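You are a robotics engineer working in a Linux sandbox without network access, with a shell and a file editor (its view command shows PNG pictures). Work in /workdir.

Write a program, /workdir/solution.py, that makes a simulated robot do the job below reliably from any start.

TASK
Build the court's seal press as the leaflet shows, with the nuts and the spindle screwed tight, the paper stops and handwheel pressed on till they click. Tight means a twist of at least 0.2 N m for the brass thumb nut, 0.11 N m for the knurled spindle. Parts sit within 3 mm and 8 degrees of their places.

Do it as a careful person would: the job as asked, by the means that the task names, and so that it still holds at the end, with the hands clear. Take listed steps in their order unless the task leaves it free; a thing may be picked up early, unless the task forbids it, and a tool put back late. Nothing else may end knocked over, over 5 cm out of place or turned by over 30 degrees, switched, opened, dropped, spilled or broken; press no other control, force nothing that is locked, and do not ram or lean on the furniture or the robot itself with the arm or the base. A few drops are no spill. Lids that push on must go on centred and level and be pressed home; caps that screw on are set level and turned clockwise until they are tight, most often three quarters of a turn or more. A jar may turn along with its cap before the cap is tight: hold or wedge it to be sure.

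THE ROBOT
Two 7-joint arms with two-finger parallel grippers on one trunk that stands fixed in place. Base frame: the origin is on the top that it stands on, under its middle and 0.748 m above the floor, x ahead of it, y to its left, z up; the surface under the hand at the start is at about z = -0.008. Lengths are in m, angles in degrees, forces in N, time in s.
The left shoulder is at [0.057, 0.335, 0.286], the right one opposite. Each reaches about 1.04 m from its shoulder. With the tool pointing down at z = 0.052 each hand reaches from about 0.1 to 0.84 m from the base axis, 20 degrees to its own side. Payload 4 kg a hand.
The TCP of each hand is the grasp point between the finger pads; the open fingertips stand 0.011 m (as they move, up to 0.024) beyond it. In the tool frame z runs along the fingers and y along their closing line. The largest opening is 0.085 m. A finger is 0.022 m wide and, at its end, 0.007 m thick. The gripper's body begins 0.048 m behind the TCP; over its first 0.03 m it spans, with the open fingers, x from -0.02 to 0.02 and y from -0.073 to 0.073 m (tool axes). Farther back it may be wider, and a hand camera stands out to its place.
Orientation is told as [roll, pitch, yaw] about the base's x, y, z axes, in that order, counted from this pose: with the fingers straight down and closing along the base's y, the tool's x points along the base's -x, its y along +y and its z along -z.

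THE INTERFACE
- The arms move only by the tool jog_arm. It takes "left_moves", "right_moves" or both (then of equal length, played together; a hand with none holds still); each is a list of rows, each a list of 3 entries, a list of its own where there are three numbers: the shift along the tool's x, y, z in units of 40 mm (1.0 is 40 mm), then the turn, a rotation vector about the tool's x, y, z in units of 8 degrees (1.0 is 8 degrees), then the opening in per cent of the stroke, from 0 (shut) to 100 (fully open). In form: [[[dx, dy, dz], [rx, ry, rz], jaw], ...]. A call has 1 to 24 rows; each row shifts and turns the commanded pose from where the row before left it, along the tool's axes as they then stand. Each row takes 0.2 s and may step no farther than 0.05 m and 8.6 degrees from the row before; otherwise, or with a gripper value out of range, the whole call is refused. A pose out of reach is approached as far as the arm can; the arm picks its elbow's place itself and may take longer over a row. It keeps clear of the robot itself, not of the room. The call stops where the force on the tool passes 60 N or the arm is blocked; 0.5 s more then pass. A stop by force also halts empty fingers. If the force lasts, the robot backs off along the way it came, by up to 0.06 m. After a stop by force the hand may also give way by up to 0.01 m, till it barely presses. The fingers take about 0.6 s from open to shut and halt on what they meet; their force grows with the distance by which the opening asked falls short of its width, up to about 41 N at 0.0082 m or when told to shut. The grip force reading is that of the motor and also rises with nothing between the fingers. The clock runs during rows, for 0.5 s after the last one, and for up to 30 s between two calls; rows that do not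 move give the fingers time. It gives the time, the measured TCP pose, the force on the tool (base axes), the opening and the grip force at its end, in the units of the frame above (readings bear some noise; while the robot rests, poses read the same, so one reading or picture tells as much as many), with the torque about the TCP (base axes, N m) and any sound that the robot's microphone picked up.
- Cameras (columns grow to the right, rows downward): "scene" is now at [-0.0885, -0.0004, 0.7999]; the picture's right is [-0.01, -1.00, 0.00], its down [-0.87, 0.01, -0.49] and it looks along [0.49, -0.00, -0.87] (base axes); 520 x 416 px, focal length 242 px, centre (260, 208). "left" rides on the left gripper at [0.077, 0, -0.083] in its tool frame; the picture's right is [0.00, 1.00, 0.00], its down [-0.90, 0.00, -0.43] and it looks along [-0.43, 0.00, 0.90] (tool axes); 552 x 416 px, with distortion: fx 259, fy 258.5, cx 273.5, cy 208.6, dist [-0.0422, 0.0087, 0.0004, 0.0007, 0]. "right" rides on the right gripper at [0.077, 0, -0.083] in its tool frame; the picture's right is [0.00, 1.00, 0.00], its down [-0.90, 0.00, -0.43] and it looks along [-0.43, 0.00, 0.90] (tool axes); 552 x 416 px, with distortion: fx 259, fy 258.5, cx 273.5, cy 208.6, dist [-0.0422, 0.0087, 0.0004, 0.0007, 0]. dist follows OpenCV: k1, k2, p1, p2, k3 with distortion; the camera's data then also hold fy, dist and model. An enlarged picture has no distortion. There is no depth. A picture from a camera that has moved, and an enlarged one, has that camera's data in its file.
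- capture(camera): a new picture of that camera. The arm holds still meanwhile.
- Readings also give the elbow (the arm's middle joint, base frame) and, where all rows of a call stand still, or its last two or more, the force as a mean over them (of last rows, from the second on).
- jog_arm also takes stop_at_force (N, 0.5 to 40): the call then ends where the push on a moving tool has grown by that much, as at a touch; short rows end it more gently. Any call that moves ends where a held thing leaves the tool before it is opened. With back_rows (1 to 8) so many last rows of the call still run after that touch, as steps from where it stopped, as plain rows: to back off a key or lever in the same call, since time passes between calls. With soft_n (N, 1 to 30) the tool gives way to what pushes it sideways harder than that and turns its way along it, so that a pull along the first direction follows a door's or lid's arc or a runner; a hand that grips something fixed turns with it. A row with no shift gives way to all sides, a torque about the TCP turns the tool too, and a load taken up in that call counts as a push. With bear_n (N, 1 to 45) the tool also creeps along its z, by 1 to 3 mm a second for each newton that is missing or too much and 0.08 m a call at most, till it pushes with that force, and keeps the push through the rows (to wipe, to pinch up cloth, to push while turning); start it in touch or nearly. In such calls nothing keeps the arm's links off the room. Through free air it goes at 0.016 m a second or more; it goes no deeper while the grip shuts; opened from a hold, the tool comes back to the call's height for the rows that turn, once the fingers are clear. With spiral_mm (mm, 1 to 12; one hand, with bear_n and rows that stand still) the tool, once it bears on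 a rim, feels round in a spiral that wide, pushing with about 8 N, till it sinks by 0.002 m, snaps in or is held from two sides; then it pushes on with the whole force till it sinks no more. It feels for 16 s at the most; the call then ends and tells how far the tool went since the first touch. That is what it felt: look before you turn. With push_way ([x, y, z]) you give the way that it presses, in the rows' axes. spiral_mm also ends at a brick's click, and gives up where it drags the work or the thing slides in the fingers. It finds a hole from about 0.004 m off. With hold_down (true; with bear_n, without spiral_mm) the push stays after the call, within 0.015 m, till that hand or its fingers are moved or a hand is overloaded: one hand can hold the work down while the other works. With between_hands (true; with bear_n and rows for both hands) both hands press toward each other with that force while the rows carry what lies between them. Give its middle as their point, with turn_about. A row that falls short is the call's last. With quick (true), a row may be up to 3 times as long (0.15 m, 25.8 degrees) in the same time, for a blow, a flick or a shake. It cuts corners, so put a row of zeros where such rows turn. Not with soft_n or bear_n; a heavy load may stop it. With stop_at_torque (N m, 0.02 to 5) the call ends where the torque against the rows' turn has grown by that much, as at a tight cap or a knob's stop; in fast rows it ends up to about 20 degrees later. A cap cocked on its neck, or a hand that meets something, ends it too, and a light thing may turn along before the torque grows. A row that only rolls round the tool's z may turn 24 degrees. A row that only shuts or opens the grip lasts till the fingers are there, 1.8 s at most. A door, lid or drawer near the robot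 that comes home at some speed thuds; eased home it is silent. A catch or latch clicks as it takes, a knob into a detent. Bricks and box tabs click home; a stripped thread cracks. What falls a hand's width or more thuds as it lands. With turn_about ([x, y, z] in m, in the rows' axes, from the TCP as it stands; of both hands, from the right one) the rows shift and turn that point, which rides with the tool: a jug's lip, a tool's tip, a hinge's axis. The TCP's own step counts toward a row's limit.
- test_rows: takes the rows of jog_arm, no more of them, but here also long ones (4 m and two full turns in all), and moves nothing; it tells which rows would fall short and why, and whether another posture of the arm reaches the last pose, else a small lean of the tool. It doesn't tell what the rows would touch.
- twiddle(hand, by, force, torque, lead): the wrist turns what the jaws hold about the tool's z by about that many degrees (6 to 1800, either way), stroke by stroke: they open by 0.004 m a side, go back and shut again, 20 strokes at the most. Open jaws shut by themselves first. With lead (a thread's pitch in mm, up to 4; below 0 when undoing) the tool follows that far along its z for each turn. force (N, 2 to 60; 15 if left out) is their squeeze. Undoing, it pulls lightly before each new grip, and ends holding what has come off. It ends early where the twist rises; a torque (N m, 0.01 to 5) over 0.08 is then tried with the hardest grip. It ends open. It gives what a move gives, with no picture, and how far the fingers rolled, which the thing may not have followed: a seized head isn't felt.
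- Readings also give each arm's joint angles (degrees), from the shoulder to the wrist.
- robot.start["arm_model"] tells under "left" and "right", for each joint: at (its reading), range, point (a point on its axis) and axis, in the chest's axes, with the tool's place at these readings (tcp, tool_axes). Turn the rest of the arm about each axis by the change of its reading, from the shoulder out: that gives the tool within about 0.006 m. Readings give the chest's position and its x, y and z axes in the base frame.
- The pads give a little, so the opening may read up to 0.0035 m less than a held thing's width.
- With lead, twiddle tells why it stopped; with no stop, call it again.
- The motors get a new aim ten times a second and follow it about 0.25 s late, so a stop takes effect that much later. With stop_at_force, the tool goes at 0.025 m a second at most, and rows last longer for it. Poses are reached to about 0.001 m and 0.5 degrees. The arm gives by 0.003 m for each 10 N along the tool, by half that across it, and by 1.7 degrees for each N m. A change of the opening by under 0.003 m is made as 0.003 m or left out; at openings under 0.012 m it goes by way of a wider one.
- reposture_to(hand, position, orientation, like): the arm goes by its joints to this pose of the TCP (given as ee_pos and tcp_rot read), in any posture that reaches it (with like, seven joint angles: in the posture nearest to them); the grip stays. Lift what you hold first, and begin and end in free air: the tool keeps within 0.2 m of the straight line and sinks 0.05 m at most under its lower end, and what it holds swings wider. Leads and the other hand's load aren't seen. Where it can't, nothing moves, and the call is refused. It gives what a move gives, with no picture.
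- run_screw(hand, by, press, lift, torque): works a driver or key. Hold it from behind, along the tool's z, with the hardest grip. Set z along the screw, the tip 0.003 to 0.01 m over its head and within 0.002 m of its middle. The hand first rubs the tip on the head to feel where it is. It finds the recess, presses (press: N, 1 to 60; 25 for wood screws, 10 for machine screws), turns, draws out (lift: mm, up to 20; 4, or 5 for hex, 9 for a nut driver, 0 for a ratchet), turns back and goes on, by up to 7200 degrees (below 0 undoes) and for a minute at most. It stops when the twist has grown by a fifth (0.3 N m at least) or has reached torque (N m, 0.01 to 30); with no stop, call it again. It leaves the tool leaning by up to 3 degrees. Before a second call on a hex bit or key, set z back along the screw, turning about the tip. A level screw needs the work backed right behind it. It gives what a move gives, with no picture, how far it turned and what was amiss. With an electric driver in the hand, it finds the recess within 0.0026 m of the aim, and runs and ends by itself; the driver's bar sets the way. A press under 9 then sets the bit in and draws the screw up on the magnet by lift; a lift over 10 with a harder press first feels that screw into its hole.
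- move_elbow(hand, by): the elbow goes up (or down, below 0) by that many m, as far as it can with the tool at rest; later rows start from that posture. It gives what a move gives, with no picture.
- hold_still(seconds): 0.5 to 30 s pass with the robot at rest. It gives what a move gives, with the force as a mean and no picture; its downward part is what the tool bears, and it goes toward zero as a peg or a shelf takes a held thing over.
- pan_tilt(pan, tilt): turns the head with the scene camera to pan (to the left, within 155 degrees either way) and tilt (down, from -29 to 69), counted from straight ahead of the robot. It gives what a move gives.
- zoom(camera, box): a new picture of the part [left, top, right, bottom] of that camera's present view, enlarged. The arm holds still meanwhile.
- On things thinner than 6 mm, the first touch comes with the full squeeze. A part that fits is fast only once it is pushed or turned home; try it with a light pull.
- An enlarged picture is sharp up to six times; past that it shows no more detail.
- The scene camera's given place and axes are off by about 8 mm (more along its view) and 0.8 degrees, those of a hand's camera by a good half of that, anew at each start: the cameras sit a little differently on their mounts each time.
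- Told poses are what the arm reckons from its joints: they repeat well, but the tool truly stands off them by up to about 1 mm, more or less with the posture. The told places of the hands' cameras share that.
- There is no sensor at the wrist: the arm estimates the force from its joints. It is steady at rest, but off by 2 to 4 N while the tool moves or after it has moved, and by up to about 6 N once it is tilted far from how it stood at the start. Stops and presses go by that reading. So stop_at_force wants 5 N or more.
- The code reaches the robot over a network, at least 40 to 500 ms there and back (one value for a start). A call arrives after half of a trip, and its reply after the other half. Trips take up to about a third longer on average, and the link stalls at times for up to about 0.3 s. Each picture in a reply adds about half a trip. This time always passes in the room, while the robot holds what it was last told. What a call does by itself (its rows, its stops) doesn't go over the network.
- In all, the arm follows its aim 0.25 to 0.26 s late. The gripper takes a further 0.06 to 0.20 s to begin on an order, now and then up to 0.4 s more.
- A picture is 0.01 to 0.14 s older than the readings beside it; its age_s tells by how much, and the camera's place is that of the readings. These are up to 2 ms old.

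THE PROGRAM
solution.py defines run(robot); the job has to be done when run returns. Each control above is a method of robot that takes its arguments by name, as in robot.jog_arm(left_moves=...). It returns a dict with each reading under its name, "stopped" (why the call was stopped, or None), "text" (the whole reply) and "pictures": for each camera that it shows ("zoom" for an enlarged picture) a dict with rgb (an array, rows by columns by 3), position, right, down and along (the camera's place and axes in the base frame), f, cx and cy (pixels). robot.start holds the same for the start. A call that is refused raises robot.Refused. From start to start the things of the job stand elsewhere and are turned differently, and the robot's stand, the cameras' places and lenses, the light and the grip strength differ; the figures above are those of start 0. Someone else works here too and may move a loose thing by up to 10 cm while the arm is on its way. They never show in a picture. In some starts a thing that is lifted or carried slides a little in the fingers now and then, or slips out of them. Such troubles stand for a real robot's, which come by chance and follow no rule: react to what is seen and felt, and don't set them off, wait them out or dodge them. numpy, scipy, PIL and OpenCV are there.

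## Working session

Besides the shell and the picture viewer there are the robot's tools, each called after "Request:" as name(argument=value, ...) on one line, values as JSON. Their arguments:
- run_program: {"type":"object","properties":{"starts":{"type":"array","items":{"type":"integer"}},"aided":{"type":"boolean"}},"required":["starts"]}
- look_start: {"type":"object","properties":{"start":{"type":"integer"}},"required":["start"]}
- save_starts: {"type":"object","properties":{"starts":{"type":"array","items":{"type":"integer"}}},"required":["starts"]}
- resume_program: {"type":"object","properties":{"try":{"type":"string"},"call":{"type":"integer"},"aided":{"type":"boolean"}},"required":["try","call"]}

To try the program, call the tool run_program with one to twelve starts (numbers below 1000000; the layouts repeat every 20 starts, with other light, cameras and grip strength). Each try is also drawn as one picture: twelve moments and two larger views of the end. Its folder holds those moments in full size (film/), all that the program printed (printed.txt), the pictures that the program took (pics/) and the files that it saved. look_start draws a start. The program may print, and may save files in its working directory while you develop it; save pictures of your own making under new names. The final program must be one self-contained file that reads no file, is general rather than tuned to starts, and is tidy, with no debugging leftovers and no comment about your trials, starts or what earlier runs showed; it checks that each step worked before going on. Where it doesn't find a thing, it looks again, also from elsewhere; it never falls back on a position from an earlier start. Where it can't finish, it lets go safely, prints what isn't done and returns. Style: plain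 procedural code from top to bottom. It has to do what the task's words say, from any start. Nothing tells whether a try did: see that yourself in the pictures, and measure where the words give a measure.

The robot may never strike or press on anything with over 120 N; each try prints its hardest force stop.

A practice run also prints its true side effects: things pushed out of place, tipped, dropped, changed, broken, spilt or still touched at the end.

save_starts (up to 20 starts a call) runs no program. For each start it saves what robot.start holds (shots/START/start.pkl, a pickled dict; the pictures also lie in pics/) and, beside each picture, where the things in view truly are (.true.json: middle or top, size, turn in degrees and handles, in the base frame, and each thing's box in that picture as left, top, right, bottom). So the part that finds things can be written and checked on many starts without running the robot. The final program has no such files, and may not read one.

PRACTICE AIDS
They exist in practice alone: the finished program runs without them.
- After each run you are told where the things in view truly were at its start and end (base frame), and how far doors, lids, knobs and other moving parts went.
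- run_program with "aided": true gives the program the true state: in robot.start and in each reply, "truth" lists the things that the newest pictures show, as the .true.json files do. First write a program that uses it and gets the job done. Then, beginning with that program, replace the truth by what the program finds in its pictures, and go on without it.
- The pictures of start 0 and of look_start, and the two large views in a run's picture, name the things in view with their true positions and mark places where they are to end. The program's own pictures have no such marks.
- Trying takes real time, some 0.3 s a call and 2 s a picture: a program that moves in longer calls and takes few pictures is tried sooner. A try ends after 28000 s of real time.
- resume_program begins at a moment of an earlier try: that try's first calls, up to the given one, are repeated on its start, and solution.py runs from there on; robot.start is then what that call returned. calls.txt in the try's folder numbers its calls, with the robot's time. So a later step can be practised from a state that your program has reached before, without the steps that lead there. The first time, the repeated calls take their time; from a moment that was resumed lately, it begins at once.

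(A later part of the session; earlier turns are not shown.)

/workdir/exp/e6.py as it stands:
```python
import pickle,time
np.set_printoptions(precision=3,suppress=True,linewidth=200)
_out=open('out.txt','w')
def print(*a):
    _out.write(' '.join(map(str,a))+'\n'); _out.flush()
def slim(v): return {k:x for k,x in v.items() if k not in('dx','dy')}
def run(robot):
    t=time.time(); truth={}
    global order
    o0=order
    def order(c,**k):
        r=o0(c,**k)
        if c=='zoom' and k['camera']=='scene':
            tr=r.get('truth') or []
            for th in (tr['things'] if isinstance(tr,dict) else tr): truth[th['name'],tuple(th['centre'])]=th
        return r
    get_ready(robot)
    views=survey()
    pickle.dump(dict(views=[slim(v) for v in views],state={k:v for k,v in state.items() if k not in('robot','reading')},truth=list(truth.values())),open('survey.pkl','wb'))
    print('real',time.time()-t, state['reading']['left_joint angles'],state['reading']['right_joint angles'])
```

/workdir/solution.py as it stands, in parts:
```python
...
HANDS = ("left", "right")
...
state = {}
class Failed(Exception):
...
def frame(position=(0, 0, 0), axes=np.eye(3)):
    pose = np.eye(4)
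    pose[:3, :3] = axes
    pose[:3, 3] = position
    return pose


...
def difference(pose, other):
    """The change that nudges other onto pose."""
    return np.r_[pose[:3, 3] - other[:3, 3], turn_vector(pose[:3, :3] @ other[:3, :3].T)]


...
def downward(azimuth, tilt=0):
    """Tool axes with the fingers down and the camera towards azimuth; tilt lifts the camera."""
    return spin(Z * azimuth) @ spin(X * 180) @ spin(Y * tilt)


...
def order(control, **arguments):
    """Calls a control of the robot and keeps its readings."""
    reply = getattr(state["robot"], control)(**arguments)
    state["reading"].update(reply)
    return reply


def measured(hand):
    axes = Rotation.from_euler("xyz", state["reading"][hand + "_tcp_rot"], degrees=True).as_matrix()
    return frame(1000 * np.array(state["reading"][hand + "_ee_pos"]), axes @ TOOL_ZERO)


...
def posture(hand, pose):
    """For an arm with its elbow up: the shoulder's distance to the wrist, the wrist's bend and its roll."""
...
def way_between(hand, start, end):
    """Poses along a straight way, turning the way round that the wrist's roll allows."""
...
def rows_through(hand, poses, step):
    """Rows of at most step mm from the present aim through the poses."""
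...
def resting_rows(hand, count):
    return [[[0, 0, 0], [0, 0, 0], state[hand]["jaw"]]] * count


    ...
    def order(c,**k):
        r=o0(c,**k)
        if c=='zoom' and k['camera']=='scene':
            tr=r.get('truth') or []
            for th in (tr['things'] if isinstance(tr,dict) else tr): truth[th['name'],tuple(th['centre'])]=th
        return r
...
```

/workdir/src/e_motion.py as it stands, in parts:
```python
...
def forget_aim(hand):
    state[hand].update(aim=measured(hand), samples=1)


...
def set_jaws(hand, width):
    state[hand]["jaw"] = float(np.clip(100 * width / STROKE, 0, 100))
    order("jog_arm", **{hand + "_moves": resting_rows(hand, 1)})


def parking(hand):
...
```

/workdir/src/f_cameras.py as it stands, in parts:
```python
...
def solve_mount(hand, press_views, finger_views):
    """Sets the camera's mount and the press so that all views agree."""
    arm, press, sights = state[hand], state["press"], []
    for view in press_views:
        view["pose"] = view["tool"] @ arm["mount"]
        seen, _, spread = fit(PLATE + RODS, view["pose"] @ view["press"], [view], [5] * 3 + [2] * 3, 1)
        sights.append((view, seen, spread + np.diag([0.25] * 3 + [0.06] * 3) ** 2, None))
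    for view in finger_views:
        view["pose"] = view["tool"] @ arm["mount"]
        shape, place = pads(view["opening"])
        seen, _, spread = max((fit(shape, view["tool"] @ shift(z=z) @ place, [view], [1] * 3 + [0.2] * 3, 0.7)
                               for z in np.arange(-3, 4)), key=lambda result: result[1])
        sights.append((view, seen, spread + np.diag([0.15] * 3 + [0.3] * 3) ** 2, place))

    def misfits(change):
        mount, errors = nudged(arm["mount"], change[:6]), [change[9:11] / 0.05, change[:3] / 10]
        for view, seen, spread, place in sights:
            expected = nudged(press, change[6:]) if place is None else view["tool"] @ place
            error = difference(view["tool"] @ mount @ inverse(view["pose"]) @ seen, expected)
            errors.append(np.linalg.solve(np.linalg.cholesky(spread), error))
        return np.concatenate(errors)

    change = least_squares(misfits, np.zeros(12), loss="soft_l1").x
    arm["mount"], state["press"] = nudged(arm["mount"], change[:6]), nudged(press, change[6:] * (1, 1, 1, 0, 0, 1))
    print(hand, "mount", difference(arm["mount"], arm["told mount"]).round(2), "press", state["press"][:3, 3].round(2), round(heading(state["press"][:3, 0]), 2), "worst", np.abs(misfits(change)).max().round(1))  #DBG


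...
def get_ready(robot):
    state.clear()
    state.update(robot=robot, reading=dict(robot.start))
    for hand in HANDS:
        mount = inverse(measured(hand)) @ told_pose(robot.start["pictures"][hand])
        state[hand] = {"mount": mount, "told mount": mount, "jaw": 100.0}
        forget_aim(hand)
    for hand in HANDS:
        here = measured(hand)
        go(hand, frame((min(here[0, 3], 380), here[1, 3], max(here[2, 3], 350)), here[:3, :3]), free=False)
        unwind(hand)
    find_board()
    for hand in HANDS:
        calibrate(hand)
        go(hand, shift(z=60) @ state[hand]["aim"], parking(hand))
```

View /workdir/runs/010_start4/film.png

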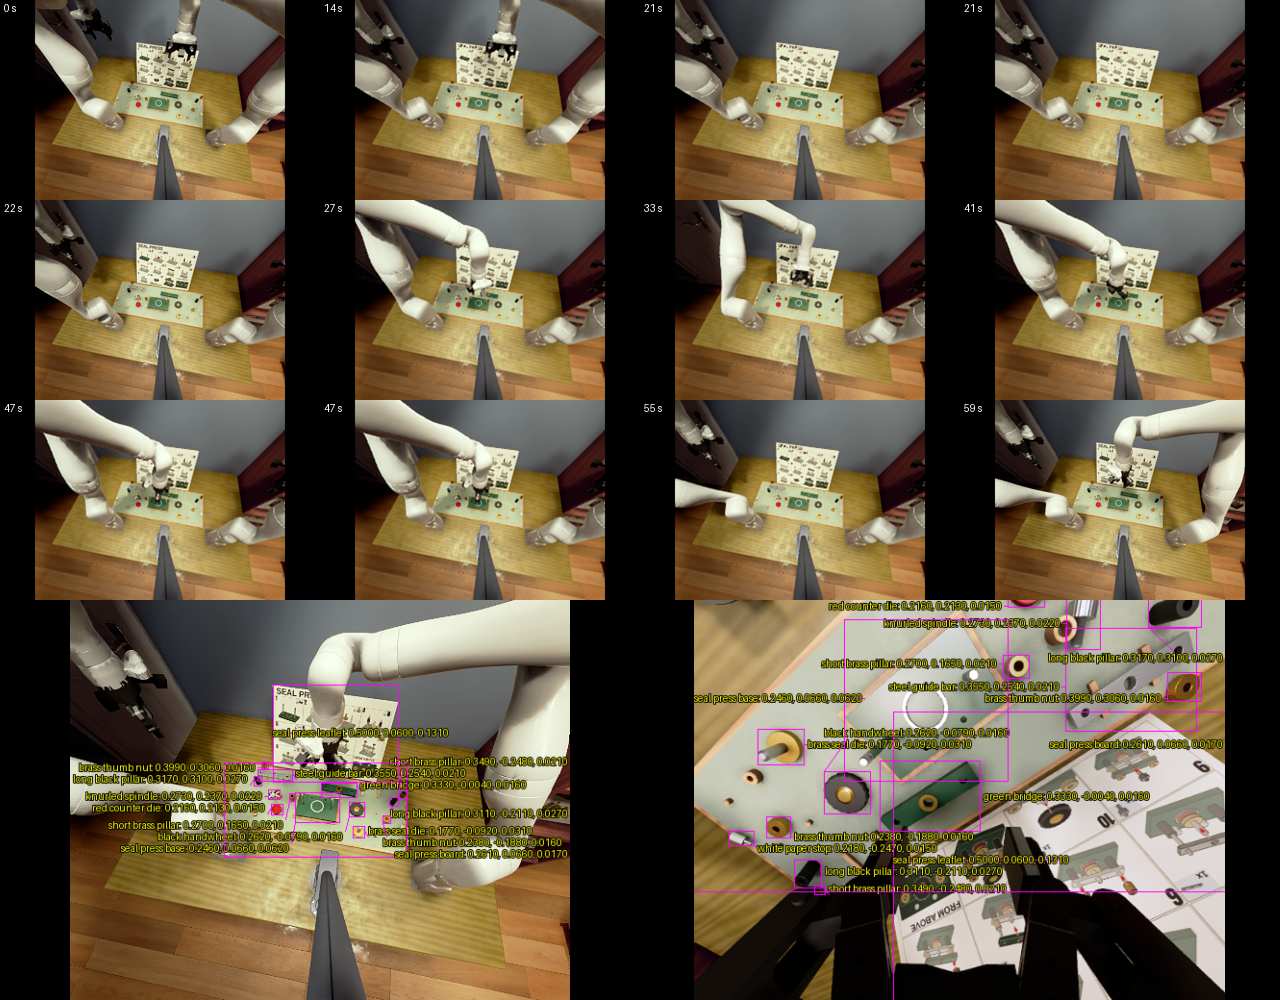

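```bash
cd /workdir && python - <<'E'
s=open('src/e_motion.py').read()
s=s.replace('''        forget_aim(hand)
        if free and (reply''','''        print("short", hand, error.round(1), reply["text"][-400:] if free else "")  #DBG
        forget_aim(hand)
        if free and (reply''')
open('src/e_motion.py','w').write(s)
s=open('src/f_cameras.py').read()
s=s.replace('''np.abs(misfits(change)).max().round(1))  #DBG''','''np.abs(misfits(np.r_[np.zeros(6), change[6:]])).max().round(1))  #DBG''')
open('src/f_cameras.py','w').write(s)
E
cat src/*.py exp/e6.py > solution.py
```

```text
(no output)
```

Request:
run_program(starts=[4], aided=true)

```text
start 4: the program crashed; ended at 59 s after 26 calls; force stops 0; side effects: none; picture: runs/011_start4/film.png
truly, at the start (base frame, m): red counter die middle [0.216, 0.213, 0.015], turned 160.0 degrees; brass seal die middle [0.177, -0.092, 0.031], turned -91.0 degrees; steel guide bar middle [0.355, 0.254, 0.021], turned -91.0 degrees; green bridge middle [0.333, -0.004, 0.016], turned -94.0 degrees; long black pillar middle [0.317, 0.31, 0.027], turned -42.0 degrees; short brass pillar middle [0.27, 0.165, 0.021], turned 91.0 degrees; long black pillar middle [0.311, -0.211, 0.027], turned 26.0 degrees; short brass pillar middle [0.349, -0.248, 0.021], turned 132.0 degrees; brass thumb nut middle [0.399, 0.306, 0.016], turned -15.0 degrees; white paper stop middle [0.236, 0.381, 0.015], turned 10.0 degrees; brass thumb nut middle [0.238, -0.188, 0.016], turned 86.0 degrees; white paper stop middle [0.218, -0.247, 0.015], turned -159.0 degrees; knurled spindle middle [0.273, 0.237, 0.022], turned -39.0 degrees; black handwheel middle [0.262, -0.079, 0.016], turned -91.0 degrees; seal press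 leaflet middle [0.5, 0.06, 0.131], turned -91.0 degrees; seal press base middle [0.246, 0.066, 0.062], turned -91.0 degrees
truly, at the end (base frame, m): red counter die middle [0.216, 0.213, 0.015], turned 160.0 degrees; brass seal die middle [0.177, -0.092, 0.031], turned -91.0 degrees; steel guide bar middle [0.355, 0.254, 0.021], turned -91.0 degrees; green bridge middle [0.333, -0.004, 0.016], turned -94.0 degrees; long black pillar middle [0.317, 0.31, 0.027], turned -42.0 degrees; short brass pillar middle [0.27, 0.165, 0.021], turned 91.0 degrees; long black pillar middle [0.311, -0.211, 0.027], turned 26.0 degrees; short brass pillar middle [0.349, -0.248, 0.021], turned 132.0 degrees; brass thumb nut middle [0.399, 0.306, 0.016], turned -15.0 degrees; brass thumb nut middle [0.238, -0.188, 0.016], turned 86.0 degrees; white paper stop middle [0.218, -0.247, 0.015], turned -159.0 degrees; knurled spindle middle [0.273, 0.237, 0.022], turned -39.0 degrees; black handwheel middle [0.262, -0.079, 0.016], turned -91.0 degrees; seal press base middle [0.246, 0.066, 0.062], turned -91.0 degrees; seal press board middle [0.261, 0.066, 0.017], turned -91.0 degrees; seal press leaflet middle [0.5, 0.06, 0.131], turned -91.0 degrees
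Traceback (most recent call last):
  File "solution.py", line 733, in run
    get_ready(robot)
    ~~~~~~~~~^^^^^^^
  File "solution.py", line 713, in get_ready
    calibrate(hand)
    ~~~~~~~~~^^^^^^
  File "solution.py", line 667, in calibrate
    go(hand, pose)
    ~~^^^^^^^^^^^^
  File "solution.py", line 534, in go
    raise Failed(f"the {hand} hand fell short: {reply['stopped'] or 'out of reach'}")
<run_path>.Failed: the right hand fell short: out of reach
```

```bash
cd /workdir && tail -n 14 runs/011_start4/out.txt
```

```text
left press 0.79 [ -0.2  -11.18   0.53  -0.45   0.26  -0.  ]
left press 0.8 [ 9.55 -5.76 -0.47 -0.46 -0.14 -0.  ]
left mount [9.08 2.08 1.74 0.37 0.5  0.44] press [245.54  66.46   8.33] -91.48 worst 0.6
left mount [9.   2.08 2.16 0.38 0.51 0.4 ] press [245.52  66.46   7.91] -91.44 worst 0.9
short right [53.8 -7.6 17.   1.7 -0.6 -6.2] : [-0.5, 0.41, -0.46]
right_moment: [-0.03, -0.14, 0.05]
right_opening: 0.05
right_grasp_force: 0.0
right_joint angles: [32.0, 29.1, -39.3, 93.1, 20.1, 63.2, 66.0]
right_elbow: [0.2339, -0.2291, 0.655]
right joints allow a turn about the tool's z of: [320.0, -150.0]
chest position: [0.0001, -0.0001, 0.2859]
chest axes: [[1.0, 0.0, 0.0], [0.0, 1.0, 0.0], [0.0, 0.0, 1.0]]
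head pan, tilt: [8.5, 64.0]
```

```bash
cd /workdir && cat > exp/e7.py <<'E'
import pickle,time
np.set_printoptions(precision=3,suppress=True,linewidth=200)
_out=open('out.txt','w')
def print(*a):
    _out.write(' '.join(map(str,a))+'\n'); _out.flush()
def run(robot):
    state.update(robot=robot, reading=dict(robot.start))
    for hand in HANDS:
        state[hand] = {"jaw": 100.0}
        forget_aim(hand)
    hand='right'
    pose=frame((245.5,66.5,198),downward(178.5-30))
    print(measured(hand), posture(hand,measured(hand)),posture(hand,pose))
    way=way_between(hand,state[hand]['aim'],pose)
    rows=rows_through(hand,way,45)
    print(len(rows)); print(order('test_rows',right_moves=rows)['text'])
    print(order('jog_arm',right_moves=rows)['text'])
    print(order('jog_arm',right_moves=resting_rows(hand,3))['text'])
E
cat src/*.py exp/e7.py > solution.py
```

```text
(no output)
```

Request:
resume_program(try="011_start4", call=25)

```text
start 4: the program ran to its end; ended at 61 s after 3 calls; force stops 0; side effects: none; picture: runs/012_start4/film.png
truly, at the start (base frame, m): red counter die middle [0.216, 0.213, 0.015], turned 160.0 degrees; brass seal die middle [0.177, -0.092, 0.031], turned -91.0 degrees; steel guide bar middle [0.355, 0.254, 0.021], turned -91.0 degrees; green bridge middle [0.333, -0.004, 0.016], turned -94.0 degrees; long black pillar middle [0.317, 0.31, 0.027], turned -42.0 degrees; short brass pillar middle [0.27, 0.165, 0.021], turned 91.0 degrees; long black pillar middle [0.311, -0.211, 0.027], turned 26.0 degrees; short brass pillar middle [0.349, -0.248, 0.021], turned 132.0 degrees; brass thumb nut middle [0.399, 0.306, 0.016], turned -15.0 degrees; white paper stop middle [0.236, 0.381, 0.015],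 turned 10.0 degrees; brass thumb nut middle [0.238, -0.188, 0.016], turned 86.0 degrees; white paper stop middle [0.218, -0.247, 0.015], turned -159.0 degrees; knurled spindle middle [0.273, 0.237, 0.022], turned -39.0 degrees; black handwheel middle [0.262, -0.079, 0.016], turned -91.0 degrees; seal press leaflet middle [0.5, 0.06, 0.131], turned -91.0 degrees; seal press base middle [0.246, 0.066, 0.062], turned -91.0 degrees
truly, at the end (base frame, m): red counter die middle [0.216, 0.213, 0.015], turned 160.0 degrees; brass seal die middle [0.177, -0.092, 0.031], turned -91.0 degrees; steel guide bar middle [0.355, 0.254, 0.021], turned -91.0 degrees; green bridge middle [0.333, -0.004, 0.016], turned -94.0 degrees; long black pillar middle [0.317, 0.31, 0.027], turned -42.0 degrees; short brass pillar middle [0.27, 0.165, 0.021], turned 91.0 degrees; long black pillar middle [0.311, -0.211, 0.027], turned 26.0 degrees; short brass pillar middle [0.349, -0.248, 0.021], turned 132.0 degrees; brass thumb nut middle [0.399, 0.306, 0.016], turned -15.0 degrees; brass thumb nut middle [0.238, -0.188, 0.016], turned 86.0 degrees; white paper stop middle [0.218, -0.247, 0.015], turned -159.0 degrees; knurled spindle middle [0.273, 0.237, 0.022], turned -39.0 degrees; black handwheel middle [0.262, -0.079, 0.016], turned -91.0 degrees; seal press base middle [0.246, 0.066, 0.062], turned -91.0 degrees; seal press board middle [0.261, 0.066, 0.017], turned -91.0 degrees; seal press leaflet middle [0.5, 0.06, 0.131], turned -91.0 degrees
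```

```bash
cd /workdir && ls runs | tail -2; cat $(ls -d runs/* | tail -1)/out.txt | grep -v "^chest\|^head"
```

```text
011_start4
012_start4
[[   0.629    0.777   -0.011  310.3  ]
 [   0.777   -0.629   -0.033 -525.1  ]
 [  -0.033    0.012   -0.999  300.6  ]
 [   0.       0.       0.       1.   ]] (np.float64(449.05267905819574), np.float64(71.45745722012084), np.float64(85.67494476740218)) (np.float64(494.64608560060395), np.float64(58.91096828139102), np.float64(83.29776029900815))
14
every row is in reach
time: 59.2
left_ee_pos: [0.2987, 0.5395, 0.3005]
left_tcp_rot: [0.1, 0.1, 135.3]
left_contact_force: [3.0, 0.9, 3.0]
left_moment: [-0.15, 0.36, 0.12]
left_opening: 0.0848
left_grasp_force: 0.0
left_joint angles: [71.2, -38.5, 71.8, 106.8, 36.2, 87.7, 39.0]
left_elbow: [-0.014, 0.5761, 0.619]
right_ee_pos: [0.2993, 0.0572, 0.2173]
right_tcp_rot: [2.0, 0.4, -37.6]
right_contact_force: [-0.8, -0.3, -0.3]
right_moment: [-0.02, 0.01, 0.22]
right_opening: 0.0852
right_grasp_force: 0.2
right_joint angles: [31.7, 28.6, -39.5, 93.5, 20.1, 63.0, 66.1]
right_elbow: [0.232, -0.2322, 0.657]
right joints allow a turn about the tool's z of: [320.0, -150.0]
time: 61.4
left_ee_pos: [0.2987, 0.5395, 0.3005]
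left_tcp_rot: [0.1, 0.1, 135.3]
left_contact_force: [3.0, 0.8, 3.0]
left_mean force: [3.0, 0.82, 2.99]
left_moment: [-0.15, 0.37, 0.12]
left_opening: 0.0848
left_grasp_force: 0.1
left_joint angles: [71.2, -38.5, 71.8, 106.8, 36.2, 87.7, 39.0]
left_elbow: [-0.014, 0.5761, 0.619]
right_ee_pos: [0.2994, 0.0584, 0.217]
right_tcp_rot: [2.0, 0.4, -37.6]
right_contact_force: [-0.8, -0.5, -0.1]
right_mean force: [-0.62, -0.24, 0.06]
right_moment: [0.02, -0.01, 0.26]
right_opening: 0.0852
right_grasp_force: 0.0
right_joint angles: [31.8, 28.7, -39.4, 93.3, 20.1, 63.1, 66.0]
right_elbow: [0.2319, -0.2311, 0.657]
right joints allow a turn about the tool's z of: [320.0, -150.0]
```

```bash
cd /workdir && python - <<'E'
s=open('src/e_motion.py').read()
s=s.replace('''    order("jog_arm", **{hand + "_moves": resting_rows(hand, 1)})
    forget_aim(hand)
''','''    order("jog_arm", **{hand + "_moves": [[[0, 0, -0.1], [0, 0, 0], state[hand]["jaw"]]] + resting_rows(hand, 2)})
    forget_aim(hand)
    print("unwind", hand, difference(measured(hand), pose).round(1), state["reading"][hand + "_joint angles"])  #DBG
''')
s=s.replace('''reply["text"][-400:] if free else "")''','''reply["stopped"])''')
open('src/e_motion.py','w').write(s)
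E
cat src/*.py exp/e6.py > solution.py
```

```text
(no output)
```

Request:
run_program(starts=[4,11,12,13,14,15,16,17,18,19], aided=true)

```text
start 4: the program crashed; ended at 60 s after 26 calls; force stops 0; side effects: none; picture: runs/013_start4/film.png
truly, at the start (base frame, m): red counter die middle [0.216, 0.213, 0.015], turned 160.0 degrees; brass seal die middle [0.177, -0.092, 0.031], turned -91.0 degrees; steel guide bar middle [0.355, 0.254, 0.021], turned -91.0 degrees; green bridge middle [0.333, -0.004, 0.016], turned -94.0 degrees; long black pillar middle [0.317, 0.31, 0.027], turned -42.0 degrees; short brass pillar middle [0.27, 0.165, 0.021], turned 91.0 degrees; long black pillar middle [0.311, -0.211, 0.027], turned 26.0 degrees; short brass pillar middle [0.349, -0.248, 0.021], turned 132.0 degrees; brass thumb nut middle [0.399, 0.306, 0.016], turned -15.0 degrees; white paper stop middle [0.236, 0.381, 0.015], turned 10.0 degrees; brass thumb nut middle [0.238, -0.188, 0.016], turned 86.0 degrees; white paper stop middle [0.218, -0.247, 0.015], turned -159.0 degrees; knurled spindle middle [0.273, 0.237, 0.022], turned -39.0 degrees; black handwheel middle [0.262, -0.079, 0.016], turned -91.0 degrees; seal press leaflet middle [0.5, 0.06, 0.131], turned -91.0 degrees; seal press base middle [0.246, 0.066, 0.062], turned -91.0 degrees
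truly, at the end (base frame, m): red counter die middle [0.216, 0.213, 0.015], turned 160.0 degrees; brass seal die middle [0.177, -0.092, 0.031], turned -91.0 degrees; steel guide bar middle [0.355, 0.254, 0.021], turned -91.0 degrees; green bridge middle [0.333, -0.004, 0.016], turned -94.0 degrees; long black pillar middle [0.317, 0.31, 0.027], turned -42.0 degrees; short brass pillar middle [0.27, 0.165, 0.021], turned 91.0 degrees; long black pillar middle [0.311, -0.211, 0.027], turned 26.0 degrees; short brass pillar middle [0.349, -0.248, 0.021], turned 132.0 degrees; brass thumb nut middle [0.399, 0.306, 0.016], turned -15.0 degrees; brass thumb nut middle [0.238, -0.188, 0.016], turned 86.0 degrees; white paper stop middle [0.218, -0.247, 0.015], turned -159.0 degrees; knurled spindle middle [0.273, 0.237, 0.022], turned -39.0 degrees; black handwheel middle [0.262, -0.079, 0.016], turned -91.0 degrees; seal press base middle [0.246, 0.066, 0.062], turned -91.0 degrees; seal press board middle [0.261, 0.066, 0.017], turned -91.0 degrees; seal press leaflet middle [0.5, 0.06, 0.131], turned -91.0 degrees
Traceback (most recent call last):
  File "solution.py", line 734, in run
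    get_ready(robot)
    ~~~~~~~~~^^^^^^^
  File "solution.py", line 714, in get_ready
    calibrate(hand)
    ~~~~~~~~~^^^^^^
  File "solution.py", line 668, in calibrate
    go(hand, pose)
    ~~^^^^^^^^^^^^
  File "solution.py", line 534, in go
    raise Failed(f"the {hand} hand fell short: {reply['stopped'] or 'out of reach'}")
<run_path>.Failed: the right hand fell short: out of reach

start 11: the program ran to its end; ended at 91 s after 48 calls; force stops 0; side effects: none; picture: runs/013_start11/film.png
truly, at the start (base frame, m): red counter die middle [0.354, -0.083, 0.011], turned 19.0 degrees; brass seal die middle [0.191, -0.176, 0.027], turned -97.0 degrees; steel guide bar middle [0.401, 0.176, 0.017], turned -97.0 degrees; green bridge middle [0.357, -0.201, 0.02], turned -97.0 degrees; long black pillar middle [0.233, 0.366, 0.004], turned 170.0 degrees; short brass pillar middle [0.353, 0.092, 0.017], turned 158.0 degrees; long black pillar middle [0.193, -0.247, 0.023], turned 143.0 degrees; short brass pillar middle [0.208, -0.304, 0.017], turned 58.0 degrees; brass thumb nut middle [0.362, 0.263, 0.012], turned -52.0 degrees; white paper stop middle [0.411, 0.296, 0.011], turned 121.0 degrees; brass thumb nut middle [0.273, -0.323, 0.012], turned 68.0 degrees; white paper stop middle [0.315, -0.268, 0.011], turned -98.0 degrees; knurled spindle middle [0.404, 0.025, 0.018], turned -84.0 degrees; black handwheel middle [0.278, -0.147, 0.013], turned -97.0 degrees; seal press leaflet middle [0.528, -0.029, 0.128], turned -97.0 degrees; seal press base middle [0.275, 0.0, 0.058], turned -97.0 degrees
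truly, at the end (base frame, m): red counter die middle [0.354, -0.083, 0.011], turned 19.0 degrees; brass seal die middle [0.191, -0.176, 0.027], turned -97.0 degrees; steel guide bar middle [0.401, 0.176, 0.017], turned -97.0 degrees; green bridge middle [0.357, -0.201, 0.02], turned -97.0 degrees; long black pillar middle [0.233, 0.366, 0.004], turned 170.0 degrees; short brass pillar middle [0.353, 0.092, 0.017], turned 158.0 degrees; long black pillar middle [0.193, -0.247, 0.023], turned 143.0 degrees; short brass pillar middle [0.208, -0.304, 0.017], turned 58.0 degrees; brass thumb nut middle [0.362, 0.263, 0.012], turned -52.0 degrees; white paper stop middle [0.411, 0.296, 0.011], turned 121.0 degrees; brass thumb nut middle [0.273, -0.323, 0.012], turned 68.0 degrees; white paper stop middle [0.315, -0.268, 0.011], turned -98.0 degrees; knurled spindle middle [0.404, 0.025, 0.018], turned -84.0 degrees; black handwheel middle [0.278, -0.147, 0.013], turned -97.0 degrees

start 12: the program ran to its end; ended at 65 s after 48 calls; force stops 0; side effects: none; picture: runs/013_start12/film.png
truly, at the start (base frame, m): red counter die middle [0.377, 0.187, 0.013], turned 110.0 degrees; brass seal die middle [0.249, -0.197, 0.03], turned 119.0 degrees; steel guide bar middle [0.425, 0.165, 0.019], turned -97.0 degrees; green bridge middle [0.379, -0.212, 0.023], turned -97.0 degrees; long black pillar middle [0.497, 0.236, 0.006], turned 83.0 degrees; short brass pillar middle [0.367, 0.083, 0.019], turned 68.0 degrees; long black pillar middle [0.183, -0.284, 0.025], turned -163.0 degrees; short brass pillar middle [0.342, -0.376, 0.006], turned -10.0 degrees; brass thumb nut middle [0.406, 0.32, 0.007], turned -174.0 degrees; white paper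 stop middle [0.286, 0.351, 0.004], turned 60.0 degrees; brass thumb nut middle [0.258, -0.266, 0.014], turned -179.0 degrees; white paper stop middle [0.24, -0.32, 0.014], turned 53.0 degrees; knurled spindle middle [0.199, -0.108, 0.02], turned 129.0 degrees; black handwheel middle [0.395, -0.049, 0.015], turned 84.0 degrees; seal press leaflet middle [0.555, -0.018, 0.13], turned -97.0 degrees; seal press base middle [0.297, -0.01, 0.06], turned -97.0 degrees
truly, at the end (base frame, m): red counter die middle [0.377, 0.187, 0.013], turned 110.0 degrees; brass seal die middle [0.249, -0.197, 0.03], turned 119.0 degrees; steel guide bar middle [0.425, 0.165, 0.019], turned -97.0 degrees; green bridge middle [0.379, -0.212, 0.023], turned -97.0 degrees; long black pillar middle [0.497, 0.236, 0.006], turned 83.0 degrees; short brass pillar middle [0.367, 0.083, 0.019], turned 68.0 degrees; long black pillar middle [0.183, -0.284, 0.025], turned -163.0 degrees; short brass pillar middle [0.342, -0.376, 0.006], turned -10.0 degrees; brass thumb nut middle [0.406, 0.32, 0.007], turned -174.0 degrees; white paper stop middle [0.286, 0.351, 0.004], turned 60.0 degrees; brass thumb nut middle [0.258, -0.266, 0.014], turned -179.0 degrees; white paper stop middle [0.24, -0.32, 0.014], turned 53.0 degrees; knurled spindle middle [0.199, -0.108, 0.02], turned 129.0 degrees; black handwheel middle [0.395, -0.049, 0.015], turned 84.0 degrees

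start 13: the program ran to its end; ended at 73 s after 48 calls; force stops 0; side effects: none; picture: runs/013_start13/film.png
truly, at the start (base frame, m): red counter die middle [0.368, -0.019, 0.01], turned -90.0 degrees; brass seal die middle [0.205, -0.151, 0.027], turned 30.0 degrees; steel guide bar middle [0.392, 0.184, 0.016], turned -90.0 degrees; green bridge middle [0.393, -0.196, 0.02], turned -90.0 degrees; long black pillar middle [0.293, 0.261, 0.022], turned 101.0 degrees; short brass pillar middle [0.408, 0.086, 0.016], turned 148.0 degrees; long black pillar middle [0.412, -0.319, 0.022], turned -87.0 degrees; short brass pillar middle [0.352, -0.364, 0.004], turned 179.0 degrees; brass thumb nut middle [0.344, 0.248, 0.011], turned 86.0 degrees; brass thumb nut middle [0.272, -0.312, 0.011], turned 126.0 degrees; white paper stop middle [0.325, -0.277, 0.011], turned 62.0 degrees; knurled spindle middle [0.219, 0.082, 0.017], turned 30.0 degrees; black handwheel middle [0.3, -0.191, 0.012], turned -19.0 degrees; seal press leaflet middle [0.542, -0.005, 0.127], turned -90.0 degrees; seal press base middle [0.287, -0.006, 0.058], turned -90.0 degrees; seal press board middle [0.302, -0.006, 0.012], turned -90.0 degrees
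truly, at the end (base frame, m): red counter die middle [0.368, -0.019, 0.01], turned -90.0 degrees; brass seal die middle [0.205, -0.151, 0.027], turned 30.0 degrees; steel guide bar middle [0.392, 0.184, 0.016], turned -90.0 degrees; green bridge middle [0.393, -0.196, 0.02], turned -90.0 degrees; long black pillar middle [0.293, 0.261, 0.022], turned 101.0 degrees; short brass pillar middle [0.408, 0.086, 0.016], turned 148.0 degrees; long black pillar middle [0.412, -0.319, 0.022], turned -87.0 degrees; short brass pillar middle [0.352, -0.364, 0.004], turned 179.0 degrees; brass thumb nut middle [0.344, 0.248, 0.011], turned 86.0 degrees; brass thumb nut middle [0.272, -0.312, 0.011], turned 126.0 degrees; white paper stop middle [0.325, -0.277, 0.011], turned 62.0 degrees; knurled spindle middle [0.219, 0.082, 0.017], turned 30.0 degrees; black handwheel middle [0.3, -0.191, 0.012], turned -19.0 degrees

start 14: the program ran to its end; ended at 77 s after 48 calls; force stops 0; side effects: none; picture: runs/013_start14/film.png
truly, at the start (base frame, m): red counter die middle [0.238, 0.11, 0.008], turned 100.0 degrees; brass seal die middle [0.327, -0.16, 0.024], turned -40.0 degrees; steel guide bar middle [0.408, 0.211, 0.014], turned -83.0 degrees; green bridge middle [0.454, -0.166, 0.017], turned -83.0 degrees; long black pillar middle [0.175, 0.323, 0.02], turned -48.0 degrees; short brass pillar middle [0.304, 0.163, 0.014], turned 85.0 degrees; long black pillar middle [0.458, -0.27, 0.02], turned -58.0 degrees; short brass pillar middle [0.382, -0.224, 0.014], turned 88.0 degrees; brass thumb nut middle [0.377, 0.326, 0.009], turned 80.0 degrees; white paper stop middle [0.301, 0.353, -0.002], turned 62.0 degrees; brass thumb nut middle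 [0.342, -0.26, 0.009], turned 57.0 degrees; white paper stop middle [0.41, -0.317, 0.005], turned -128.0 degrees; knurled spindle middle [0.419, 0.105, 0.015], turned 167.0 degrees; black handwheel middle [0.444, -0.045, 0.009], turned -105.0 degrees; seal press leaflet middle [0.579, 0.041, 0.124], turned -83.0 degrees; seal press base middle [0.327, 0.01, 0.055], turned -83.0 degrees
truly, at the end (base frame, m): red counter die middle [0.238, 0.11, 0.008], turned 100.0 degrees; brass seal die middle [0.327, -0.16, 0.024], turned -40.0 degrees; steel guide bar middle [0.408, 0.211, 0.014], turned -83.0 degrees; green bridge middle [0.454, -0.166, 0.017], turned -83.0 degrees; long black pillar middle [0.175, 0.323, 0.02], turned -48.0 degrees; short brass pillar middle [0.304, 0.163, 0.014], turned 85.0 degrees; long black pillar middle [0.458, -0.27, 0.02], turned -58.0 degrees; short brass pillar middle [0.382, -0.224, 0.014], turned 88.0 degrees; brass thumb nut middle [0.377, 0.326, 0.009], turned 80.0 degrees; white paper stop middle [0.301, 0.353, -0.002], turned 62.0 degrees; brass thumb nut middle [0.342, -0.26, 0.009], turned 57.0 degrees; white paper stop middle [0.41, -0.317, 0.005], turned -128.0 degrees; knurled spindle middle [0.419, 0.105, 0.015], turned 167.0 degrees; black handwheel middle [0.444, -0.045, 0.009], turned -105.0 degrees

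start 15: the program ran to its end; ended at 69 s after 48 calls; force stops 0; side effects: none; picture: runs/013_start15/film.png
truly, at the start (base frame, m): red counter die middle [0.308, 0.157, 0.015], turned -84.0 degrees; brass seal die middle [0.261, -0.141, 0.031], turned 100.0 degrees; steel guide bar middle [0.449, 0.131, 0.021], turned -89.0 degrees; green bridge middle [0.452, -0.249, 0.024], turned -89.0 degrees; long black pillar middle [0.27, 0.261, 0.027], turned 81.0 degrees; short brass pillar middle [0.327, 0.042, 0.021], turned 88.0 degrees; long black pillar middle [0.384, -0.314, 0.027], turned -33.0 degrees; short brass pillar middle [0.287, -0.365, 0.021], turned -101.0 degrees; brass thumb nut middle [0.33, 0.256, 0.016], turned 94.0 degrees; white paper stop middle [0.369, 0.265, 0.015], turned -52.0 degrees; brass thumb nut middle [0.468, -0.352, 0.016], turned -100.0 degrees; white paper stop middle [0.332, -0.346, 0.015], turned 48.0 degrees; knurled spindle middle [0.333, 0.095, 0.022], turned 111.0 degrees; black handwheel middle [0.439, -0.106, 0.017], turned 179.0 degrees; seal press leaflet middle [0.6, -0.057, 0.131], turned -89.0 degrees; seal press base middle [0.345, -0.06, 0.062], turned -89.0 degrees
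truly, at the end (base frame, m): red counter die middle [0.308, 0.157, 0.015], turned -84.0 degrees; brass seal die middle [0.261, -0.141, 0.031], turned 100.0 degrees; steel guide bar middle [0.449, 0.131, 0.021], turned -89.0 degrees; green bridge middle [0.452, -0.249, 0.024], turned -89.0 degrees; long black pillar middle [0.27, 0.261, 0.027], turned 81.0 degrees; short brass pillar middle [0.327, 0.042, 0.021], turned 88.0 degrees; long black pillar middle [0.384, -0.314, 0.027], turned -33.0 degrees; short brass pillar middle [0.287, -0.365, 0.021], turned -101.0 degrees; brass thumb nut middle [0.33, 0.256, 0.016], turned 94.0 degrees; white paper stop middle [0.369, 0.265, 0.015], turned -52.0 degrees; brass thumb nut middle [0.468, -0.352, 0.016], turned -100.0 degrees; white paper stop middle [0.332, -0.346, 0.015], turned 48.0 degrees; knurled spindle middle [0.333, 0.095, 0.022], turned 111.0 degrees; black handwheel middle [0.439, -0.106, 0.017], turned 179.0 degrees

start 16: the program ran to its end; ended at 85 s after 48 calls; force stops 0; side effects: none; picture: runs/013_start16/film.png
truly, at the start (base frame, m): red counter die middle [0.381, 0.019, 0.015], turned -85.0 degrees; brass seal die middle [0.236, -0.129, 0.031], turned 85.0 degrees; steel guide bar middle [0.39, 0.159, 0.021], turned -94.0 degrees; green bridge middle [0.364, -0.19, 0.024], turned 103.0 degrees; long black pillar middle [0.346, 0.214, 0.027], turned -148.0 degrees; short brass pillar middle [0.261, 0.191, 0.021], turned 68.0 degrees; long black pillar middle [0.15, -0.275, 0.027], turned 48.0 degrees; short brass pillar middle [0.429, -0.307, 0.008], turned 89.0 degrees; brass thumb nut middle [0.26, 0.288, 0.016], turned 7.0 degrees; white paper stop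 middle [0.37, 0.249, 0.015], turned -7.0 degrees; brass thumb nut middle [0.238, -0.332, 0.016], turned -131.0 degrees; knurled spindle middle [0.346, 0.127, 0.022], turned -102.0 degrees; black handwheel middle [0.365, -0.077, 0.016], turned 179.0 degrees; seal press leaflet middle [0.526, -0.042, 0.131], turned -94.0 degrees; seal press base middle [0.272, -0.023, 0.062], turned -94.0 degrees; seal press board middle [0.287, -0.024, 0.017], turned -94.0 degrees
truly, at the end (base frame, m): red counter die middle [0.381, 0.019, 0.015], turned -85.0 degrees; brass seal die middle [0.236, -0.129, 0.031], turned 85.0 degrees; steel guide bar middle [0.39, 0.159, 0.021], turned -94.0 degrees; green bridge middle [0.364, -0.19, 0.024], turned 103.0 degrees; long black pillar middle [0.346, 0.214, 0.027], turned -148.0 degrees; short brass pillar middle [0.261, 0.191, 0.021], turned 68.0 degrees; long black pillar middle [0.15, -0.275, 0.027], turned 48.0 degrees; short brass pillar middle [0.429, -0.307, 0.008], turned 89.0 degrees; brass thumb nut middle [0.26, 0.288, 0.016], turned 7.0 degrees; white paper stop middle [0.37, 0.249, 0.015], turned -7.0 degrees; brass thumb nut middle [0.238, -0.332, 0.016], turned -131.0 degrees; white paper stop middle [0.162, -0.372, 0.005], turned -35.0 degrees; knurled spindle middle [0.346, 0.127, 0.022], turned -102.0 degrees; black handwheel middle [0.365, -0.077, 0.016], turned 179.0 degrees

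start 17: the program ran to its end; ended at 72 s after 48 calls; force stops 0; side effects: none; picture: runs/013_start17/film.png
truly, at the start (base frame, m): red counter die middle [0.303, 0.279, 0.012], turned 116.0 degrees; brass seal die middle [0.44, 0.122, 0.029], turned -122.0 degrees; steel guide bar middle [0.441, 0.297, 0.018], turned -89.0 degrees; green bridge middle [0.448, -0.083, 0.022], turned -89.0 degrees; long black pillar middle [0.358, 0.352, 0.024], turned -11.0 degrees; short brass pillar middle [0.329, 0.205, 0.018], turned 165.0 degrees; long black pillar middle [0.363, -0.245, 0.005], turned 5.0 degrees; short brass pillar middle [0.471, -0.176, 0.018], turned -161.0 degrees; brass thumb nut middle [0.364, 0.445, 0.008], turned 148.0 degrees; white paper stop middle [0.306, 0.387, 0.013], turned 55.0 degrees; brass thumb nut middle [0.398, -0.117, 0.013], turned -92.0 degrees; white paper stop middle [0.308, -0.138, 0.013], turned -91.0 degrees; knurled spindle middle [0.455, 0.061, 0.019], turned 19.0 degrees; black handwheel middle [0.313, -0.062, 0.014], turned 127.0 degrees; seal press leaflet middle [0.594, 0.11, 0.129], turned -89.0 degrees; seal press base middle [0.34, 0.105, 0.059], turned -89.0 degrees
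truly, at the end (base frame, m): red counter die middle [0.303, 0.279, 0.012], turned 116.0 degrees; brass seal die middle [0.44, 0.122, 0.029], turned -122.0 degrees; steel guide bar middle [0.441, 0.297, 0.018], turned -89.0 degrees; green bridge middle [0.448, -0.083, 0.022], turned -89.0 degrees; long black pillar middle [0.358, 0.352, 0.024], turned -11.0 degrees; short brass pillar middle [0.329, 0.205, 0.018], turned 165.0 degrees; long black pillar middle [0.363, -0.245, 0.005], turned 5.0 degrees; short brass pillar middle [0.471, -0.176, 0.018], turned -161.0 degrees; brass thumb nut middle [0.364, 0.445, 0.008], turned 148.0 degrees; white paper stop middle [0.306, 0.387, 0.013], turned 55.0 degrees; brass thumb nut middle [0.398, -0.117, 0.013], turned -92.0 degrees; white paper stop middle [0.308, -0.138, 0.013], turned -91.0 degrees; knurled spindle middle [0.455, 0.061, 0.019], turned 19.0 degrees; black handwheel middle [0.313, -0.062, 0.014], turned 127.0 degrees; cash leaflet middle [0.583, -0.775, 0.089], turned -89.0 degrees

start 18: the program ran to its end; ended at 84 s after 48 calls; force stops 0; side effects: none; picture: runs/013_start18/film.png
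truly, at the start (base frame, m): red counter die middle [0.217, 0.114, 0.013], turned 11.0 degrees; brass seal die middle [0.261, -0.213, 0.029], turned -141.0 degrees; steel guide bar middle [0.402, 0.164, 0.019], turned -94.0 degrees; green bridge middle [0.376, -0.215, 0.022], turned -94.0 degrees; long black pillar middle [0.334, 0.252, 0.025], turned -128.0 degrees; short brass pillar middle [0.338, 0.157, 0.019], turned 14.0 degrees; long black pillar middle [0.316, -0.261, 0.025], turned 56.0 degrees; short brass pillar middle [0.203, -0.273, 0.019], turned -134.0 degrees; brass thumb nut middle [0.368, 0.296, 0.014], turned 81.0 degrees; brass thumb nut middle [0.226, -0.329, 0.014], turned -93.0 degrees; white paper stop middle [0.349, -0.316, 0.013], turned 23.0 degrees; knurled spindle middle [0.275, -0.142, 0.02], turned 74.0 degrees; black handwheel middle [0.383, -0.06, 0.014], turned 114.0 degrees; seal press leaflet middle [0.542, -0.02, 0.129], turned -93.0 degrees; seal press base middle [0.284, -0.018, 0.06], turned -94.0 degrees; seal press board middle [0.299, -0.019, 0.015], turned -94.0 degrees
truly, at the end (base frame, m): red counter die middle [0.217, 0.114, 0.013], turned 11.0 degrees; brass seal die middle [0.261, -0.213, 0.029], turned -141.0 degrees; steel guide bar middle [0.402, 0.164, 0.019], turned -94.0 degrees; green bridge middle [0.376, -0.215, 0.022], turned -94.0 degrees; long black pillar middle [0.334, 0.252, 0.025], turned -128.0 degrees; short brass pillar middle [0.338, 0.157, 0.019], turned 14.0 degrees; long black pillar middle [0.316, -0.261, 0.025], turned 56.0 degrees; short brass pillar middle [0.203, -0.273, 0.019], turned -134.0 degrees; brass thumb nut middle [0.368, 0.296, 0.014], turned 81.0 degrees; brass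 thumb nut middle [0.226, -0.329, 0.014], turned -93.0 degrees; white paper stop middle [0.349, -0.316, 0.013], turned 23.0 degrees; knurled spindle middle [0.275, -0.142, 0.02], turned 74.0 degrees; black handwheel middle [0.383, -0.06, 0.014], turned 114.0 degrees

start 19: the program ran to its end; ended at 76 s after 48 calls; force stops 0; side effects: none; picture: runs/013_start19/film.png
truly, at the start (base frame, m): red counter die middle [0.239, 0.116, 0.009], turned 20.0 degrees; brass seal die middle [0.42, -0.043, 0.026], turned 3.0 degrees; steel guide bar middle [0.411, 0.176, 0.015], turned -92.0 degrees; green bridge middle [0.398, -0.204, 0.019], turned -92.0 degrees; long black pillar middle [0.445, 0.271, 0.021], turned -21.0 degrees; short brass pillar middle [0.334, 0.166, 0.015], turned -80.0 degrees; long black pillar middle [0.185, -0.301, 0.021], turned 33.0 degrees; short brass pillar middle [0.335, -0.281, 0.015], turned -40.0 degrees; brass thumb nut middle [0.361, 0.315, 0.01], turned -19.0 degrees; white paper stop middle [0.316, 0.223, 0.01], turned -127.0 degrees; brass thumb nut middle [0.186, -0.345, 0.005], turned -10.0 degrees; knurled spindle middle [0.408, 0.023, 0.016], turned 89.0 degrees; black handwheel middle [0.314, -0.156, 0.011], turned -92.0 degrees; seal press leaflet middle [0.554, -0.019, 0.126], turned -92.0 degrees; seal press base middle [0.3, -0.01, 0.057], turned -92.0 degrees; seal press board middle [0.315, -0.011, 0.011], turned -92.0 degrees
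truly, at the end (base frame, m): red counter die middle [0.239, 0.116, 0.009], turned 20.0 degrees; brass seal die middle [0.42, -0.043, 0.026], turned 3.0 degrees; steel guide bar middle [0.411, 0.176, 0.015], turned -92.0 degrees; green bridge middle [0.398, -0.204, 0.019], turned -92.0 degrees; long black pillar middle [0.445, 0.271, 0.021], turned -21.0 degrees; short brass pillar middle [0.334, 0.166, 0.015], turned -80.0 degrees; long black pillar middle [0.185, -0.301, 0.021], turned 33.0 degrees; short brass pillar middle [0.335, -0.281, 0.015], turned -40.0 degrees; brass thumb nut middle [0.361, 0.315, 0.01], turned -19.0 degrees; white paper stop middle [0.316, 0.223, 0.01], turned -127.0 degrees; brass thumb nut middle [0.186, -0.345, 0.005], turned -10.0 degrees; white paper stop middle [0.263, -0.24, 0.01], turned -132.0 degrees; knurled spindle middle [0.408, 0.023, 0.016], turned 89.0 degrees; black handwheel middle [0.314, -0.156, 0.011], turned -92.0 degrees
```

```bash
cd /workdir && grep -H "survey\|unwind\|short" runs/013_*/out.txt | cut -c10-; grep -h mount runs/013_*/out.txt | awk 'NR%2==0' | sed 's/mount.*press//'
```

```text
start11/out.txt:unwind left [ 0.   0.1  4.4 -0.1 -0.3 -0.1] [-35.7, 2.3, 6.3, 104.8, -0.6, 72.8, 87.2]
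start11/out.txt:unwind right [-0.1  0.   4.4  0.1  0.   0.2] [-46.9, 2.7, -5.7, 104.4, 0.2, 73.0, 86.5]
start11/out.txt:short right [ 2.3  0.1 -1.9 -0.3 -0.2 -0.3] None
start11/out.txt:survey 0.65 [-17.59  -9.56  -0.52  -0.27   0.44  -0.15]
start12/out.txt:unwind left [-0.1  0.6  3.9 -0.2  0.1 -0. ] [-32.1, 2.4, 10.0, 104.7, -0.6, 73.1, 87.3]
start12/out.txt:unwind right [-0.3  0.3  3.7  0.1  0.1  0.2] [-50.2, 2.9, -9.2, 104.4, 0.5, 72.9, 86.0]
start12/out.txt:survey 0.66 [-5.5  -5.4  12.46 -0.75 -0.54  0.18]
start13/out.txt:unwind left [ 0.3  0.   3.6  0.1 -0.1 -0. ] [-37.2, 2.3, 4.4, 104.9, -0.1, 72.7, 86.6]
start13/out.txt:unwind right [-0.2 -0.2  4.   0.1 -0.1  0.1] [-47.1, 2.7, -5.7, 104.4, 0.1, 72.9, 86.4]
start13/out.txt:survey 0.64 [ 2.05  0.28  3.7   0.45 -0.82 -0.22]
start14/out.txt:unwind left [-0.1  0.2  3.8 -0.1  0.1 -0. ] [-39.9, 2.6, 1.6, 104.6, -0.1, 73.0, 86.6]
start14/out.txt:unwind right [-0.3  0.2  4.2  0.2  0.1  0. ] [-39.5, 2.6, 2.1, 104.5, -0.2, 73.1, 86.7]
start14/out.txt:survey 0.63 [-4.28  1.85  6.31  0.18 -0.35  0.06]
start15/out.txt:unwind left [-0.3  0.1  4.2  0.  -0.  -0.1] [-41.4, 2.5, 0.0, 104.6, 0.0, 72.9, 86.5]
start15/out.txt:unwind right [ 0.   0.2  4.  -0.1  0.2 -0. ] [-46.6, 2.8, -5.6, 104.4, 0.5, 73.0, 85.9]
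start15/out.txt:survey 0.68 [10.51 11.6   7.85  0.44 -0.61  0.53]
start16/out.txt:unwind left [ 0.  -0.3  4.3 -0.1  0.1 -0.1] [-32.7, 2.3, 9.2, 104.8, -0.4, 73.0, 87.1]
start16/out.txt:unwind right [-0.3 -0.4  4.   0.1  0.1 -0.1] [-45.7, 2.7, -4.4, 104.5, 0.2, 72.9, 86.1]
start16/out.txt:survey 0.66 [-0.87 -2.    1.6  -0.19 -0.37  1.35]
start17/out.txt:unwind left [-0.1  0.   3.5  0.2  0.1 -0.1] [-50.9, 2.8, -10.1, 104.5, 0.7, 72.7, 85.6]
start17/out.txt:unwind right [-0.5  0.3  3.5 -0.1 -0.1  0.1] [-33.3, 2.2, 8.4, 105.1, -0.3, 72.6, 86.9]
start17/out.txt:survey 0.66 [-15.71  -8.2    4.2   -0.33   0.15  -0.9 ]
start18/out.txt:unwind left [-0.4  0.1  3.7 -0.2 -0.1  0.1] [-34.8, 2.4, 7.2, 104.8, -0.5, 72.9, 87.0]
start18/out.txt:unwind right [-0.2  0.1  4.   0.1  0.   0.2] [-38.3, 2.4, 3.4, 104.7, -0.3, 72.9, 86.9]
start18/out.txt:survey 0.64 [ 1.28  7.32  3.08  0.21 -0.51 -0.15]
start19/out.txt:unwind left [0.1 0.1 4.2 0.2 0.1 0.1] [-33.0, 2.3, 8.6, 104.9, -0.2, 72.9, 86.6]
start19/out.txt:unwind right [-0.2 -0.3  4.1  0.2  0.1  0. ] [-47.3, 2.9, -6.1, 104.3, 0.2, 73.0, 86.2]
start19/out.txt:survey 0.65 [ 1.46  3.6   4.58  0.39 -0.83 -0.3 ]
start4/out.txt:unwind left [ 0.1 -0.3  3.8  0.1 -0.2 -0.1] [-38.9, 2.3, 2.7, 104.9, -0.2, 72.6, 86.7]
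start4/out.txt:unwind right [ 9.2 15.2  1.8 -1.3  1.1  6. ] [-29.2, 2.0, 7.8, 105.6, 1.5, 72.3, 87.5]
start4/out.txt:short right [54.9 -8.9 15.7  1.4 -1.1 -6. ] None
left  [274.67  -0.14   4.89] -96.45 worst 1.1
right  [274.27   0.06   4.17] -96.47 worst 2.5
left  [297.28 -11.17   6.79] -96.91 worst 1.2
right  [296.69 -11.21   5.62] -96.68 worst 2.1
left  [287.32  -6.13   4.14] -89.82 worst 1.5
right  [287.43  -5.83   3.57] -89.94 worst 2.3
left  [326.33  10.25   1.04] -83.06 worst 1.3
right  [326.43   9.87   1.48] -83.1 worst 1.1
left  [345.5  -58.85   8.22] -89.54 worst 1.9
right  [345.25 -59.32   8.05] -89.34 worst 2.5
left  [270.98 -22.2    8.04] -94.21 worst 0.9
right  [271.87 -22.64   8.99] -93.85 worst 1.1
left  [340.02 105.62   5.85] -89.15 worst 0.9
right  [339.46 105.66   5.33] -89.19 worst 2.0
left  [284.16 -18.43   6.29] -94.01 worst 0.8
right  [284.5  -17.98   5.84] -94.03 worst 3.4
left  [299.97 -10.7    3.2 ] -91.93 worst 1.0
right  [299.87 -10.8    2.49] -91.89 worst 2.2
left  [245.54  66.55   7.79] -91.44 worst 1.1
```

```bash
cd /workdir && cat > exp/e7.py <<'E'
import pickle,time
np.set_printoptions(precision=3,suppress=True,linewidth=200)
_out=open('out.txt','w')
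def print(*a):
    _out.write(' '.join(map(str,a))+'\n'); _out.flush()
def run(robot):
    print(robot.start['text'])
    robot.capture(camera='right')
    robot.pan_tilt(pan=-65,tilt=35)
    robot.capture(camera='scene')
    robot.pan_tilt(pan=65,tilt=35)
    robot.capture(camera='scene')
E
cat src/*.py exp/e7.py > solution.py
```

```text
(no output)
```

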